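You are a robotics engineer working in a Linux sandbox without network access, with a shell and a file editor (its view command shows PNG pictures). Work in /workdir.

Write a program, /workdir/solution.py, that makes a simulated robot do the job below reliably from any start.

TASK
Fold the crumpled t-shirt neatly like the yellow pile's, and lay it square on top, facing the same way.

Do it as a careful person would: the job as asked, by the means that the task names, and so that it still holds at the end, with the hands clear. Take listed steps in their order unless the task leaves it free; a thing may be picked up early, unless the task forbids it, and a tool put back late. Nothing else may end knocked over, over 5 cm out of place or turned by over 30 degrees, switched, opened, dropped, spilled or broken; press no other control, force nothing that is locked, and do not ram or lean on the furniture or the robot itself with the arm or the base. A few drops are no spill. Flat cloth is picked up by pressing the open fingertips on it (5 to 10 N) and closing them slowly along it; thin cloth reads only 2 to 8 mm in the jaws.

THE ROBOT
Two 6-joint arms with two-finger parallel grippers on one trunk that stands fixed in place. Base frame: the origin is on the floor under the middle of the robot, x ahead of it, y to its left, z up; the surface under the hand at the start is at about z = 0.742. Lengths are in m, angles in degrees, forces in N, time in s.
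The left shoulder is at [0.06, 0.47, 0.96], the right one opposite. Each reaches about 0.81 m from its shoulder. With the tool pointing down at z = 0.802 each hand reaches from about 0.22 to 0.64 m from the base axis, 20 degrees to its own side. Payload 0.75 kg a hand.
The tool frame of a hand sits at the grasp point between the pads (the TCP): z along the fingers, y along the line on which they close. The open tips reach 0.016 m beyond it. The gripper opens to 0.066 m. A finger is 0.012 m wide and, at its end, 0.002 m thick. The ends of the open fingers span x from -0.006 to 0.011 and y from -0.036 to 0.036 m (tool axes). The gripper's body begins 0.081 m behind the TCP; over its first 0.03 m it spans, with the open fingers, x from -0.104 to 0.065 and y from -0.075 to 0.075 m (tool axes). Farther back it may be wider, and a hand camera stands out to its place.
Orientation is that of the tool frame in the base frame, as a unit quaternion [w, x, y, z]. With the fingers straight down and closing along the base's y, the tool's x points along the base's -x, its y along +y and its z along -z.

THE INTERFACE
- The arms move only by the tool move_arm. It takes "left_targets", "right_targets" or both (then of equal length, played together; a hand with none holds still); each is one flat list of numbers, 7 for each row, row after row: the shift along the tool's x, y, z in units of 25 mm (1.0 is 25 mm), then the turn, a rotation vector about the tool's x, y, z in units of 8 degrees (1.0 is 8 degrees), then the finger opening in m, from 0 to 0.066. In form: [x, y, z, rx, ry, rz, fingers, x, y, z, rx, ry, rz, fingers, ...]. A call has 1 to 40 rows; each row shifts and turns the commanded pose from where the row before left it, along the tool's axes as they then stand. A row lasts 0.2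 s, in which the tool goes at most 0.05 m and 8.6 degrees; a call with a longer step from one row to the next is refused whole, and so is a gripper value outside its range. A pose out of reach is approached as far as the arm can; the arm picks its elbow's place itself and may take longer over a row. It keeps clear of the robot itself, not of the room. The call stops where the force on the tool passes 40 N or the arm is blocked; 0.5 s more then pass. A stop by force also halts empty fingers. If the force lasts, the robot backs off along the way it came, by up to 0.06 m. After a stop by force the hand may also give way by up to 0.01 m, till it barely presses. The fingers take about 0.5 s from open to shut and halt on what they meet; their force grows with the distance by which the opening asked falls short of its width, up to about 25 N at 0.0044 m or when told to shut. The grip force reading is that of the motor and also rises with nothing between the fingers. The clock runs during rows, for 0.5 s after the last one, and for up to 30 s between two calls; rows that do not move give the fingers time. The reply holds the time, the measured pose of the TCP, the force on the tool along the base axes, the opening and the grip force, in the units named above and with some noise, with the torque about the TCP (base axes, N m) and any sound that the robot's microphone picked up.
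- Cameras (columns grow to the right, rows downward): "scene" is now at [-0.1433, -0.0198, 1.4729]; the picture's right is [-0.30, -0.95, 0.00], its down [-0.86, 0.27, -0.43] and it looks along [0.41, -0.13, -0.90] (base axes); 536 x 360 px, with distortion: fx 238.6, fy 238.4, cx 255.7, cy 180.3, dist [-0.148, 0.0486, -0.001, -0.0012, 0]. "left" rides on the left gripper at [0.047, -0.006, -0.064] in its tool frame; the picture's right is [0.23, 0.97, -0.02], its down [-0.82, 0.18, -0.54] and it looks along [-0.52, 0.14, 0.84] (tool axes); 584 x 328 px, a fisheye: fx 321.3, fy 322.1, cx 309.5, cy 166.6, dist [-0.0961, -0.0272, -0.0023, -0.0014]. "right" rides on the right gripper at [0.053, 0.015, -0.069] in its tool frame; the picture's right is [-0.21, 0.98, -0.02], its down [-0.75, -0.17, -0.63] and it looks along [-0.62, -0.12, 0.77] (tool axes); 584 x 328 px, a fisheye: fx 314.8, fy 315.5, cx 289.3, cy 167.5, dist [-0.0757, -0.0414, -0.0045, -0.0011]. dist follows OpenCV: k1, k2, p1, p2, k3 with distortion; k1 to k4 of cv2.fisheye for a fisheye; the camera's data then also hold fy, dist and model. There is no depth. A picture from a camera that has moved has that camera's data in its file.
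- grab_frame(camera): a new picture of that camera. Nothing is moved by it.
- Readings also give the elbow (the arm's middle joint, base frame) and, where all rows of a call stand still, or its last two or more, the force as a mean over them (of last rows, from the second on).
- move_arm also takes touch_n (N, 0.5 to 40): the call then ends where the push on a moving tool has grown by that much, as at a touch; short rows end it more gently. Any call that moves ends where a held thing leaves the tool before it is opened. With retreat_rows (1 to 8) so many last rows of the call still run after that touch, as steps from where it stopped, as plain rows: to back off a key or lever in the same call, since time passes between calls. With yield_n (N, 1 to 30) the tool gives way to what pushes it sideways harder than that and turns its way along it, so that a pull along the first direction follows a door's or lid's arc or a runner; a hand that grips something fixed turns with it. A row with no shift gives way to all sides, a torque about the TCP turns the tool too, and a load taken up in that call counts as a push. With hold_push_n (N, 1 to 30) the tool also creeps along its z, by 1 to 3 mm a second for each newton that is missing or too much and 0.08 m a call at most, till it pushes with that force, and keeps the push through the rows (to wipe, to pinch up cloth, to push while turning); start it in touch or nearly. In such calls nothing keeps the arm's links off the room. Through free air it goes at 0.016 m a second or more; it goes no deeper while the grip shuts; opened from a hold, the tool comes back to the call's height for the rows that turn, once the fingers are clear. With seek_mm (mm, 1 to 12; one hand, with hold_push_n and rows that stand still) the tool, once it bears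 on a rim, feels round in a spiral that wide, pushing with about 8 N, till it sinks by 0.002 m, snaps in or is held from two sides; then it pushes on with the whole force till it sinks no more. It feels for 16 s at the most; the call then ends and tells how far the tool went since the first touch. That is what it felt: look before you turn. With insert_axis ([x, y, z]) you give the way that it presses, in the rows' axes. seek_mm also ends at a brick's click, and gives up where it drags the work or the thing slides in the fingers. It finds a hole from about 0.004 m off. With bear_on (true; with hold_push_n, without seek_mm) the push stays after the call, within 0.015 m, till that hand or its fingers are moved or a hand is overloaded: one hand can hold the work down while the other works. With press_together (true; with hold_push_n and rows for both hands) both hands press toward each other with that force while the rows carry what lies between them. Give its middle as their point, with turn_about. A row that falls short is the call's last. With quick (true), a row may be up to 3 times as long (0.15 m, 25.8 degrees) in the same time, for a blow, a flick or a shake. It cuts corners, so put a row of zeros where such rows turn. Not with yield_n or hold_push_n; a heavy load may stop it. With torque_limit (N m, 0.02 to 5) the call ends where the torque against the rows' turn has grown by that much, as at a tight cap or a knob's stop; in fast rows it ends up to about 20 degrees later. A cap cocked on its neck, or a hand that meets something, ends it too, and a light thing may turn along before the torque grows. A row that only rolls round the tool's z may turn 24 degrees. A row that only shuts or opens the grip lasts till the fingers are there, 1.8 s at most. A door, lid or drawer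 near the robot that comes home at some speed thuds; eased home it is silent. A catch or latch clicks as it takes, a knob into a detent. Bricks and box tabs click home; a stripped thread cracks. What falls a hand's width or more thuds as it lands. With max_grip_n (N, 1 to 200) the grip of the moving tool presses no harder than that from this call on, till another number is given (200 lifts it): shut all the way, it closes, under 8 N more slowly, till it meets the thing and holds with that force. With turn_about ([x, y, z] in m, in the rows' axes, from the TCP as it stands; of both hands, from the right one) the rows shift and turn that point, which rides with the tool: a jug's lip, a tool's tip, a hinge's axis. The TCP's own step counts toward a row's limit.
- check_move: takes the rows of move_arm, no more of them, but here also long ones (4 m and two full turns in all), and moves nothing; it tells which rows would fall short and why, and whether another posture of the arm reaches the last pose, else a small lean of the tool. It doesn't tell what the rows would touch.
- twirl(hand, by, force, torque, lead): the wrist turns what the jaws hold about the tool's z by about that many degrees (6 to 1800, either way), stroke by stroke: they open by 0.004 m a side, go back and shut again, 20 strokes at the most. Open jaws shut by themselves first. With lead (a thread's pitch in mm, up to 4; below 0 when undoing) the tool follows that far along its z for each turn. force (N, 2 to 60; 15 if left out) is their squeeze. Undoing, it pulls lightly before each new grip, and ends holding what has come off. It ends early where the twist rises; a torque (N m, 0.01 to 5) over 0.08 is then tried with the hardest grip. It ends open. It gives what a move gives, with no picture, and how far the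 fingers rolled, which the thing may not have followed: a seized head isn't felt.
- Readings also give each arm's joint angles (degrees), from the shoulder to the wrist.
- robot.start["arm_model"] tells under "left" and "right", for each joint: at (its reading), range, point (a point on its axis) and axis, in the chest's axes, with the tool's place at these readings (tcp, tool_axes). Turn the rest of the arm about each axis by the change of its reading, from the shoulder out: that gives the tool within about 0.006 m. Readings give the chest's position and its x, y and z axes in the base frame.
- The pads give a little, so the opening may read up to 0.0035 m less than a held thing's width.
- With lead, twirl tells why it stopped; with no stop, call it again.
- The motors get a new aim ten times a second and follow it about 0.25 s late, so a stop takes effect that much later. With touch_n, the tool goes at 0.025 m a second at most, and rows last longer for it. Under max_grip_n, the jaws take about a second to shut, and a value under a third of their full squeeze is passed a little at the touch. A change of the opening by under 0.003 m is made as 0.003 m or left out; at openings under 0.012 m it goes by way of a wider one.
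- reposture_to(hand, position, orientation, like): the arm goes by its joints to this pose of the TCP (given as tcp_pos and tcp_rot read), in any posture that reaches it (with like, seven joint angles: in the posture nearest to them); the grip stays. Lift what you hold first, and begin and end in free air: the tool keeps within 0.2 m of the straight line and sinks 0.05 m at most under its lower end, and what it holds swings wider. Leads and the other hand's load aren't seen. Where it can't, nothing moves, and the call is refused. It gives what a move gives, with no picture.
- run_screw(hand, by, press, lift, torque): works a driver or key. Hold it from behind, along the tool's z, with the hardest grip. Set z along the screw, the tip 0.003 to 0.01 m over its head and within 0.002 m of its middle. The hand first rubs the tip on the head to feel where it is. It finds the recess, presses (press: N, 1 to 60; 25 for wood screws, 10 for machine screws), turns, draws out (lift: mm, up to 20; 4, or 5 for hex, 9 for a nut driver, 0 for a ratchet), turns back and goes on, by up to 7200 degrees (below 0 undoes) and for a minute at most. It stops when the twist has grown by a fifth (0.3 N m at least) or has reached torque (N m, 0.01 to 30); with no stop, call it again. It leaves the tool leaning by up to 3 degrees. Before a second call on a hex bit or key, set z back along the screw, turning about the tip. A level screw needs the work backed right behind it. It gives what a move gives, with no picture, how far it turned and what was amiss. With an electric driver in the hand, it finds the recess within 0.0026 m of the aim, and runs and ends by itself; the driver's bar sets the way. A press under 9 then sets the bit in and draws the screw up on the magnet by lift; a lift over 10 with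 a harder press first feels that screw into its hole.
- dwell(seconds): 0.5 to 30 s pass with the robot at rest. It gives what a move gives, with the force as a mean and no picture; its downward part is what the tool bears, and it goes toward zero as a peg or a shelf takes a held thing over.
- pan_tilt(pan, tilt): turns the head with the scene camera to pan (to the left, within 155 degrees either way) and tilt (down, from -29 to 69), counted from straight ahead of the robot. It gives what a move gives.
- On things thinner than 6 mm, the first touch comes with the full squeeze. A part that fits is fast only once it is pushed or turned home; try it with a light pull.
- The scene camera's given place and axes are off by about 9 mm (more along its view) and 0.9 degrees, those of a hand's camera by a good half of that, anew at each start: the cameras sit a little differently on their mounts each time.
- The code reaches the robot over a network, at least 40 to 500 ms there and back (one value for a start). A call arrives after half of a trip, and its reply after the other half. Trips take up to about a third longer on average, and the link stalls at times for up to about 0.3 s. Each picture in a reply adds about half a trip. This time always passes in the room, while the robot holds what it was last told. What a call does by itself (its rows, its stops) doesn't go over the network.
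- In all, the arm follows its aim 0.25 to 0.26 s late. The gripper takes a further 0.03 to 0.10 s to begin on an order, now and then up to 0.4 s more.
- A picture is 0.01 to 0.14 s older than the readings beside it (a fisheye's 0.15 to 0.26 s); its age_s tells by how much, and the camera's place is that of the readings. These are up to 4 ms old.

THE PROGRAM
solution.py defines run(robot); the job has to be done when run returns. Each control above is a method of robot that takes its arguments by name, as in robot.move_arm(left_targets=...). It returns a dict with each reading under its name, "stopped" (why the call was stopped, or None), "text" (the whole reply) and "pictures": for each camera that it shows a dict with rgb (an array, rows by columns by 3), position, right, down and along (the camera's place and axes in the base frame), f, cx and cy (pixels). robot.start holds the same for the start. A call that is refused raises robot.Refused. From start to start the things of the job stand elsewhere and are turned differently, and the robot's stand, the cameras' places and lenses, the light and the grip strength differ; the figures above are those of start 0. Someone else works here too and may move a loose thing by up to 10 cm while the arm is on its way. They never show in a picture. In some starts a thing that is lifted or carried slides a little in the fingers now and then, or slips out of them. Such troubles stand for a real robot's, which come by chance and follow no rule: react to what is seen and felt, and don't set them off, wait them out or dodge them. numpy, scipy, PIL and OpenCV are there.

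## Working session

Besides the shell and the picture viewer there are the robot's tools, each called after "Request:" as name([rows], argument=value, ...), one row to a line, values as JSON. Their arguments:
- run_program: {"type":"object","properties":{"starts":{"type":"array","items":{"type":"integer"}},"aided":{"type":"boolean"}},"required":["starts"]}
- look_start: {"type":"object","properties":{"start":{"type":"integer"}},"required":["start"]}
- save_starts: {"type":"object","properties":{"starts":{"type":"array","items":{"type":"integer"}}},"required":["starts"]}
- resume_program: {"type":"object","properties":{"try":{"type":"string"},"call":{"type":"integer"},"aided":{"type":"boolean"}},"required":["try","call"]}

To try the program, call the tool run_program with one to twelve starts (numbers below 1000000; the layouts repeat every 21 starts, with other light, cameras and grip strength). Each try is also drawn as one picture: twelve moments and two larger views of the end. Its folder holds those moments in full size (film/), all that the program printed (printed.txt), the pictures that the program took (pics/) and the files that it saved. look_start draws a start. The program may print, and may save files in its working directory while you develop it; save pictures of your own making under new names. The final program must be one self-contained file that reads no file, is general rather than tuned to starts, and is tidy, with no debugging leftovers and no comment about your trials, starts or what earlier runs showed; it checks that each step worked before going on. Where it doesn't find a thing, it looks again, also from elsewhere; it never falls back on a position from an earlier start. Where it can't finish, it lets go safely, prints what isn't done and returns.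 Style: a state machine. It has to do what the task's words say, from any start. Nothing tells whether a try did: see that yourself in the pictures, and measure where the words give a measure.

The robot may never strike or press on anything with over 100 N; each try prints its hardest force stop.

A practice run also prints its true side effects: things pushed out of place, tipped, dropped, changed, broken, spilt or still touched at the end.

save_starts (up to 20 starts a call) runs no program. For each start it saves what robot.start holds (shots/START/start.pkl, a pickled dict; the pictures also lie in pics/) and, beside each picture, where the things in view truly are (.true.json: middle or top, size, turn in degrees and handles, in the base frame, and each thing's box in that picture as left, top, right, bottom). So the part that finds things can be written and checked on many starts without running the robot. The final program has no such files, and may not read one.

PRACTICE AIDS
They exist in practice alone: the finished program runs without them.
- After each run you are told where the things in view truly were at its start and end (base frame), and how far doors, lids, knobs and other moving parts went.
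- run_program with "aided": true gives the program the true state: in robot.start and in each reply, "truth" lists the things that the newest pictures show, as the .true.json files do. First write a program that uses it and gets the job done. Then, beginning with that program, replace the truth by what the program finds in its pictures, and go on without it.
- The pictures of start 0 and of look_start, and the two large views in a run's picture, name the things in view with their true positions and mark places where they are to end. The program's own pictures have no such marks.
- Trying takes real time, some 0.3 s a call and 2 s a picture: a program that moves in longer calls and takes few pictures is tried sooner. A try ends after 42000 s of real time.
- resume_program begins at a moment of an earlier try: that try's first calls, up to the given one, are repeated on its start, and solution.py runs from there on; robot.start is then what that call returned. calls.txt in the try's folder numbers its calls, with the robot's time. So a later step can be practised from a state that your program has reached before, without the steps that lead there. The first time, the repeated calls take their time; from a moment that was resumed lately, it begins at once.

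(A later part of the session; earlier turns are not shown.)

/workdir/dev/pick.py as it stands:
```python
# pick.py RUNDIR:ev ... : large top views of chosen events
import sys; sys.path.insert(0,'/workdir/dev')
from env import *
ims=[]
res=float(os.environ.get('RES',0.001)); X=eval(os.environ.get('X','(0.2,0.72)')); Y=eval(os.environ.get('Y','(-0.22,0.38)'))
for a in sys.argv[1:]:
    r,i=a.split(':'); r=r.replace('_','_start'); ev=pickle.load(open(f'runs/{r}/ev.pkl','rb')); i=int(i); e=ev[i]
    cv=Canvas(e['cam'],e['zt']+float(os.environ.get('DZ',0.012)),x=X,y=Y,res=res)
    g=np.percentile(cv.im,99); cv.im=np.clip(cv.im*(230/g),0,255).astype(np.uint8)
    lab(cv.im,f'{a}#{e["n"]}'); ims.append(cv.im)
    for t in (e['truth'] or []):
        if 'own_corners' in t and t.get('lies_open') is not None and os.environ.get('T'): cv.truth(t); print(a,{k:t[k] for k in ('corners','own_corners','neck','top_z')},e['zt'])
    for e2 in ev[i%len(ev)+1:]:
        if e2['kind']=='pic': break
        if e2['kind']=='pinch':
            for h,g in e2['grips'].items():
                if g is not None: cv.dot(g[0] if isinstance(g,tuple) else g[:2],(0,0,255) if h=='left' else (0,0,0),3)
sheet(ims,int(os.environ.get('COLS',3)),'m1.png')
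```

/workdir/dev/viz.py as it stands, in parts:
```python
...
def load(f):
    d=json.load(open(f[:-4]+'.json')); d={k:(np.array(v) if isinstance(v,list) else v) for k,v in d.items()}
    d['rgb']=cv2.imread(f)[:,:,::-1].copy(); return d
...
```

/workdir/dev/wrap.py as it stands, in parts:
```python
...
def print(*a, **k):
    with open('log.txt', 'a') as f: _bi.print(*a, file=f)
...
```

View /workdir/start0/pics/000_scene.png

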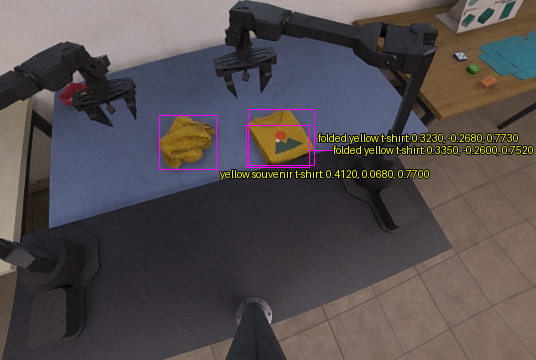

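```bash
cd /workdir && cat dev/env.py; python3 - <<'E'
import pickle,glob
for d in ('033_start4','033_start0','033_start1'):
    ev=pickle.load(open(f'runs/{d}/ev.pkl','rb'))
    for i,e in enumerate(ev):
        if e['kind']=='pic' and i>=7:
            for t in e['truth'] or []:
                if 'souv' in t['name']: print(d,i,e['n'],round(e['zt'],3),t)
E
ls runs/033_start4; cat runs/033_start4/printed.txt | head; cat dev/geo.py | head -60
```

```text
import sys,pickle,time; sys.path.insert(0,'/workdir/dev')
from viz import *
for _f in sorted(glob.glob('/workdir/src/*.py')): exec(compile(open(_f).read(),_f,'exec'))
np.set_printoptions(precision=3,suppress=True,linewidth=200)
class Canvas:
    def __init__(s,cam,z,x=(0.17,0.77),y=(-0.3,0.45),res=0.0025): s.x,s.y,s.res=x,y,res; s.im=top(cam,z,x,y,res)
    def px(s,p): p=np.atleast_2d(p); return np.round(np.stack([(s.y[1]-p[:,1])/s.res,(s.x[1]-p[:,0])/s.res],1)).astype(np.int32)
    def line(s,p,c,closed=True): cv2.polylines(s.im,[s.px(p)],closed,c,1,cv2.LINE_AA)
    def dot(s,p,c,r=3):
        for q in s.px(p): cv2.circle(s.im,tuple(int(v) for v in q),r,c,-1)
    def truth(s,t):
        s.dot(np.array(t['own_corners'][:2]),(255,0,0)); s.dot(np.array(t['own_corners'][2:]),(0,255,0)); s.dot(np.array(t['neck']),(255,0,255))
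033_start4 7 53 0.738 {'name': 'yellow souvenir t-shirt', 'centre': [0.388, 0.144, 0.745], 'corners': [[0.253, 0.294, 0.748], [0.383, -0.044, 0.748], [0.533, 0.055, 0.749], [0.425, 0.326, 0.757]], 'top_z': 0.771, 'own_corners': [[0.427, 0.302, 0.748], [0.512, 0.073, 0.739], [0.423, -0.014, 0.738], [0.33, 0.351, 0.742]], 'lies_open': 0.53, 'neck': [0.475, 0.169, 0.743]}
033_start4 9 63 0.738 {'name': 'yellow souvenir t-shirt', 'centre': [0.44, 0.081, 0.748], 'corners': [[0.286, 0.109, 0.74], [0.448, -0.055, 0.745], [0.61, 0.087, 0.75], [0.472, 0.249, 0.75]], 'top_z': 0.777, 'own_corners': [[0.484, 0.219, 0.739], [0.6, 0.091, 0.739], [0.429, 0.075, 0.738], [0.398, 0.111, 0.738]], 'lies_open': 0.38, 'neck': [0.517, 0.129, 0.743]}
033_start0 7 52 0.742 {'name': 'yellow souvenir t-shirt', 'centre': [0.386, 0.147, 0.749], 'corners': [[0.245, 0.303, 0.751], [0.404, -0.064, 0.746], [0.52, 0.034, 0.749], [0.427, 0.334, 0.752]], 'top_z': 0.773, 'own_corners': [[0.42, 0.319, 0.744], [0.492, 0.034, 0.744], [0.448, -0.013, 0.743], [0.333, 0.346, 0.748]], 'lies_open': 0.51, 'neck': [0.465, 0.182, 0.756]}
033_start0 9 62 0.742 {'name': 'yellow souvenir t-shirt', 'centre': [0.476, 0.085, 0.753], 'corners': [[0.353, 0.089, 0.763], [0.458, -0.051, 0.764], [0.6, 0.077, 0.765], [0.505, 0.254, 0.745]], 'top_z': 0.776, 'own_corners': [[0.542, 0.214, 0.744], [0.568, 0.097, 0.752], [0.455, 0.092, 0.756], [0.465, 0.108, 0.747]], 'lies_open': 0.31, 'neck': [0.541, 0.142, 0.75]}
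033_start0 10 68 0.742 {'name': 'yellow souvenir t-shirt', 'centre': [0.319, -0.026, 0.753], 'corners': [[0.213, 0.033, 0.757], [0.238, -0.138, 0.77], [0.424, -0.094, 0.764], [0.422, 0.113, 0.75]], 'top_z': 0.775, 'own_corners': [[0.436, 0.063, 0.744], [0.405, -0.059, 0.754], [0.312, -0.012, 0.754], [0.325, 0.002, 0.748]], 'lies_open': 0.3, 'neck': [0.402, -0.008, 0.749]}
033_start0 11 74 0.742 {'name': 'yellow souvenir t-shirt', 'centre': [0.31, -0.032, 0.752], 'corners': [[0.209, 0.033, 0.759], [0.219, -0.139, 0.768], [0.408, -0.107, 0.765], [0.426, 0.099, 0.751]], 'top_z': 0.775, 'own_corners': [[0.435, 0.048, 0.744], [0.392, -0.071, 0.754], [0.304, -0.017, 0.752], [0.32, -0.005, 0.747]], 'lies_open': 0.31, 'neck': [0.393, -0.021, 0.749]}
033_start0 12 80 0.742 {'name': 'yellow souvenir t-shirt', 'centre': [0.313, -0.026, 0.752], 'corners': [[0.213, 0.042, 0.759], [0.22, -0.131, 0.769], [0.408, -0.104, 0.766], [0.432, 0.102, 0.75]], 'top_z': 0.775, 'own_corners': [[0.439, 0.05, 0.744], [0.394, -0.068, 0.753], [0.307, -0.011, 0.751], [0.324, 0.001, 0.747]], 'lies_open': 0.31, 'neck': [0.396, -0.016, 0.749]}
033_start0 14 88 0.742 {'name': 'yellow souvenir t-shirt', 'centre': [0.316, -0.251, 0.788], 'corners': [[0.226, -0.179, 0.777], [0.239, -0.368, 0.789], [0.391, -0.36, 0.808], [0.419, -0.117, 0.75]], 'top_z': 0.834, 'own_corners': [[0.419, -0.117, 0.75], [0.361, -0.287, 0.791], [0.318, -0.246, 0.794], [0.312, -0.124, 0.749]], 'lies_open': 0.33, 'neck': [0.398, -0.268, 0.791]}
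033_start1 7 50 0.74 {'name': 'yellow souvenir t-shirt', 'centre': [0.455, 0.086, 0.744], 'corners': [[0.244, -0.018, 0.754], [0.481, -0.168, 0.748], [0.615, 0.284, 0.75], [0.316, 0.283, 0.744]], 'top_z': 0.764, 'own_corners': [[0.357, 0.272, 0.751], [0.269, 0.001, 0.746], [0.486, -0.16, 0.749], [0.615, 0.284, 0.75]], 'lies_open': 0.85, 'neck': [0.633, 0.032, 0.741]}
033_start1 9 59 0.74 {'name': 'yellow souvenir t-shirt', 'centre': [0.388, 0.149, 0.747], 'corners': [[0.249, 0.303, 0.748], [0.388, -0.046, 0.752], [0.56, 0.06, 0.748], [0.425, 0.326, 0.758]], 'top_z': 0.775, 'own_corners': [[0.409, 0.326, 0.741], [0.552, 0.06, 0.742], [0.427, -0.024, 0.747], [0.324, 0.361, 0.745]], 'lies_open': 0.54, 'neck': [0.468, 0.182, 0.748]}
033_start1 11 69 0.74 {'name': 'yellow souvenir t-shirt', 'centre': [0.452, 0.08, 0.75], 'corners': [[0.327, 0.084, 0.771], [0.444, -0.06, 0.755], [0.615, 0.098, 0.747], [0.49, 0.242, 0.752]], 'top_z': 0.788, 'own_corners': [[0.517, 0.203, 0.741], [0.572, 0.127, 0.745], [0.43, 0.086, 0.75], [0.457, 0.08, 0.74]], 'lies_open': 0.33, 'neck': [0.521, 0.135, 0.749]}
033_start1 12 75 0.74 {'name': 'yellow souvenir t-shirt', 'centre': [0.495, 0.047, 0.75], 'corners': [[0.396, 0.12, 0.775], [0.411, -0.066, 0.752], [0.642, -0.029, 0.747], [0.615, 0.164, 0.753]], 'top_z': 0.79, 'own_corners': [[0.617, 0.118, 0.741], [0.622, 0.018, 0.745], [0.486, 0.064, 0.749], [0.498, 0.048, 0.74]], 'lies_open': 0.33, 'neck': [0.583, 0.053, 0.749]}
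033_start1 13 81 0.74 {'name': 'yellow souvenir t-shirt', 'centre': [0.51, 0.038, 0.75], 'corners': [[0.42, 0.122, 0.776], [0.413, -0.063, 0.751], [0.645, -0.056, 0.746], [0.642, 0.142, 0.741]], 'top_z': 0.79, 'own_corners': [[0.64, 0.096, 0.741], [0.632, -0.006, 0.745], [0.502, 0.057, 0.748], [0.513, 0.038, 0.74]], 'lies_open': 0.32, 'neck': [0.598, 0.033, 0.749]}
033_start1 15 89 0.74 {'name': 'yellow souvenir t-shirt', 'centre': [0.485, -0.297, 0.786], 'corners': [[0.387, -0.17, 0.762], [0.42, -0.425, 0.772], [0.56, -0.409, 0.81], [0.608, -0.171, 0.741]], 'top_z': 0.833, 'own_corners': [[0.608, -0.171, 0.741], [0.536, -0.319, 0.783], [0.482, -0.291, 0.784], [0.49, -0.19, 0.74]], 'lies_open': 0.36, 'neck': [0.572, -0.318, 0.808]}
calls.txt
ev.pkl
film
film.png
log.txt
pics
printed.txt
solution.py
import sys; sys.path.insert(0,'/workdir/dev')
from env import *
from scipy.optimize import differential_evolution
ZT=0.742
def lean(h,xy,z):
    tip=at(xy,ZT+z); a=np.arange(0,100,2.); s=spare_reach(h,tip,tool_axes(bearing(h,xy),a)); b=s.argmax()+1
    return np.interp(0,np.maximum.accumulate(s[:b]),a[:b])-min(s.max(),0)*1000
def pick(h,xy,yaw,dev):
    tip=at(xy,ZT); a=np.arange(0,70,2.); b=bearing(h,xy); y=b+wrap(yaw-b,180); y=y-np.clip(y-b,-dev,dev)
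    s=spare_reach(h,tip,tool_axes(y,a)); k=s.argmax()+1
    return np.interp(0,np.maximum.accumulate(s[:k]),a[:k])-min(s.max(),0)*1000
half=np.array([(0,.155),(.06,.23),(.15,.22),(.21,.16),(.225,.05)]); half=np.vstack([half,half[::-1]*[1,-1]])
def ev(x,th):
    S=Frame(x[:2],x[2]); P=Box(x[3:5],th,(0.229,0.189))
    W=S.place([0,-.135]); d={}
    d['relR']=(lean(RIGHT,W,.022)-26)/10; d['Wx']=(0.265-W[0])/.01
    d['startL']=(lean(LEFT,S.place([.22,.135]),.23)-45)/15
    d['pickR']=(pick(RIGHT,S.place([.18,-.09]),x[2],15)-18)/10
    d['pickL']=(pick(LEFT,S.place([.02,-.09]),x[2],15)-18)/10
    f=P.place([-.09,-.085]); d['finL']=(lean(LEFT,f,.07)-22)/10; d['finx']=(0.27-f[0])/.015
    d['backR']=(lean(RIGHT,P.place([.075,.2]),.205)-45)/15; d['backL']=(lean(LEFT,P.place([-.09,.2]),.205)-45)/15
    sp=S.place(half).astype(np.float32)
    d['gap']=(0.02+max(cv2.pointPolygonTest(sp,tuple(map(float,p)),True) for p in resampled(P.corners,0.01)))/.015
    d['edge']=(0.225-P.corners[:,0].min())/.015
    return d
for th in (30,15,0,-15,-30,-40,-50,-60,-75):
    r=differential_evolution(lambda x:max(ev(x,th).values()),[(.25,.5),(.05,.4),(-90,10),(.3,.6),(-.25,.05)],seed=1,maxiter=50,popsize=10,polish=False)
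    print(th,np.round(r.x,3),round(r.fun,2),{k:round(float(v),1) for k,v in ev(r.x,th).items()})
```

```bash
cd /workdir && grep -H FLAT runs/033_start*/log.txt; grep -n "return body.place" runs/033_start0/solution.py; X="(0.2,0.8)" Y="(-0.2,0.5)" RES=0.0016 COLS=4 python3 dev/pick.py 033_0:5 033_4:5 033_5:5 033_2:5 033_0:7 033_4:7 033_5:7 033_2:7 033_0:9 033_4:9 033_5:9 033_2:9
```

```text
runs/033_start0/log.txt:FLAT [ 0.383  0.31   0.154 -0.161] [ 0.279 -0.006] 0.127
runs/033_start1/log.txt:FLAT [ 0.379  0.306  0.157 -0.155] [ 0.275 -0.007] 0.131
runs/033_start11/log.txt:FLAT [ 0.385  0.306  0.143 -0.158] [ 0.285 -0.024] 0.121
runs/033_start12/log.txt:FLAT [ 0.379  0.29   0.147 -0.15 ] [ 0.279 -0.01 ] 0.121
runs/033_start13/log.txt:FLAT [ 0.377  0.305  0.155 -0.16 ] [ 0.268 -0.005] 0.13
runs/033_start19/log.txt:FLAT [ 0.385  0.301  0.148 -0.15 ] [ 0.283 -0.009] 0.122
runs/033_start2/log.txt:FLAT [ 0.386  0.304  0.145 -0.156] [ 0.281 -0.013] 0.128
runs/033_start2/log.txt:FLAT [ 0.371  0.308  0.15  -0.159] [ 0.266 -0.014] 0.126
runs/033_start3/log.txt:FLAT [ 0.387  0.303  0.146 -0.158] [ 0.285 -0.02 ] 0.127
runs/033_start4/log.txt:FLAT [ 0.38   0.301  0.147 -0.158] [ 0.278 -0.022] 0.13
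runs/033_start5/log.txt:FLAT [ 0.369  0.307  0.147 -0.161] [ 0.267 -0.007] 0.127
runs/033_start7/log.txt:FLAT [ 0.381  0.304  0.149 -0.165] [ 0.273 -0.025] 0.13
runs/033_start8/log.txt:FLAT [ 0.384  0.308  0.15  -0.162] [ 0.279 -0.003] 0.132
638:        return body.place([(u.max() / 2, left - 0.018), (u.max() / 2, right + 0.018)])
651:        return body.place([(crease.max() - 0.032, -half_width), (crease.min() + 0.02, -half_width)])
```

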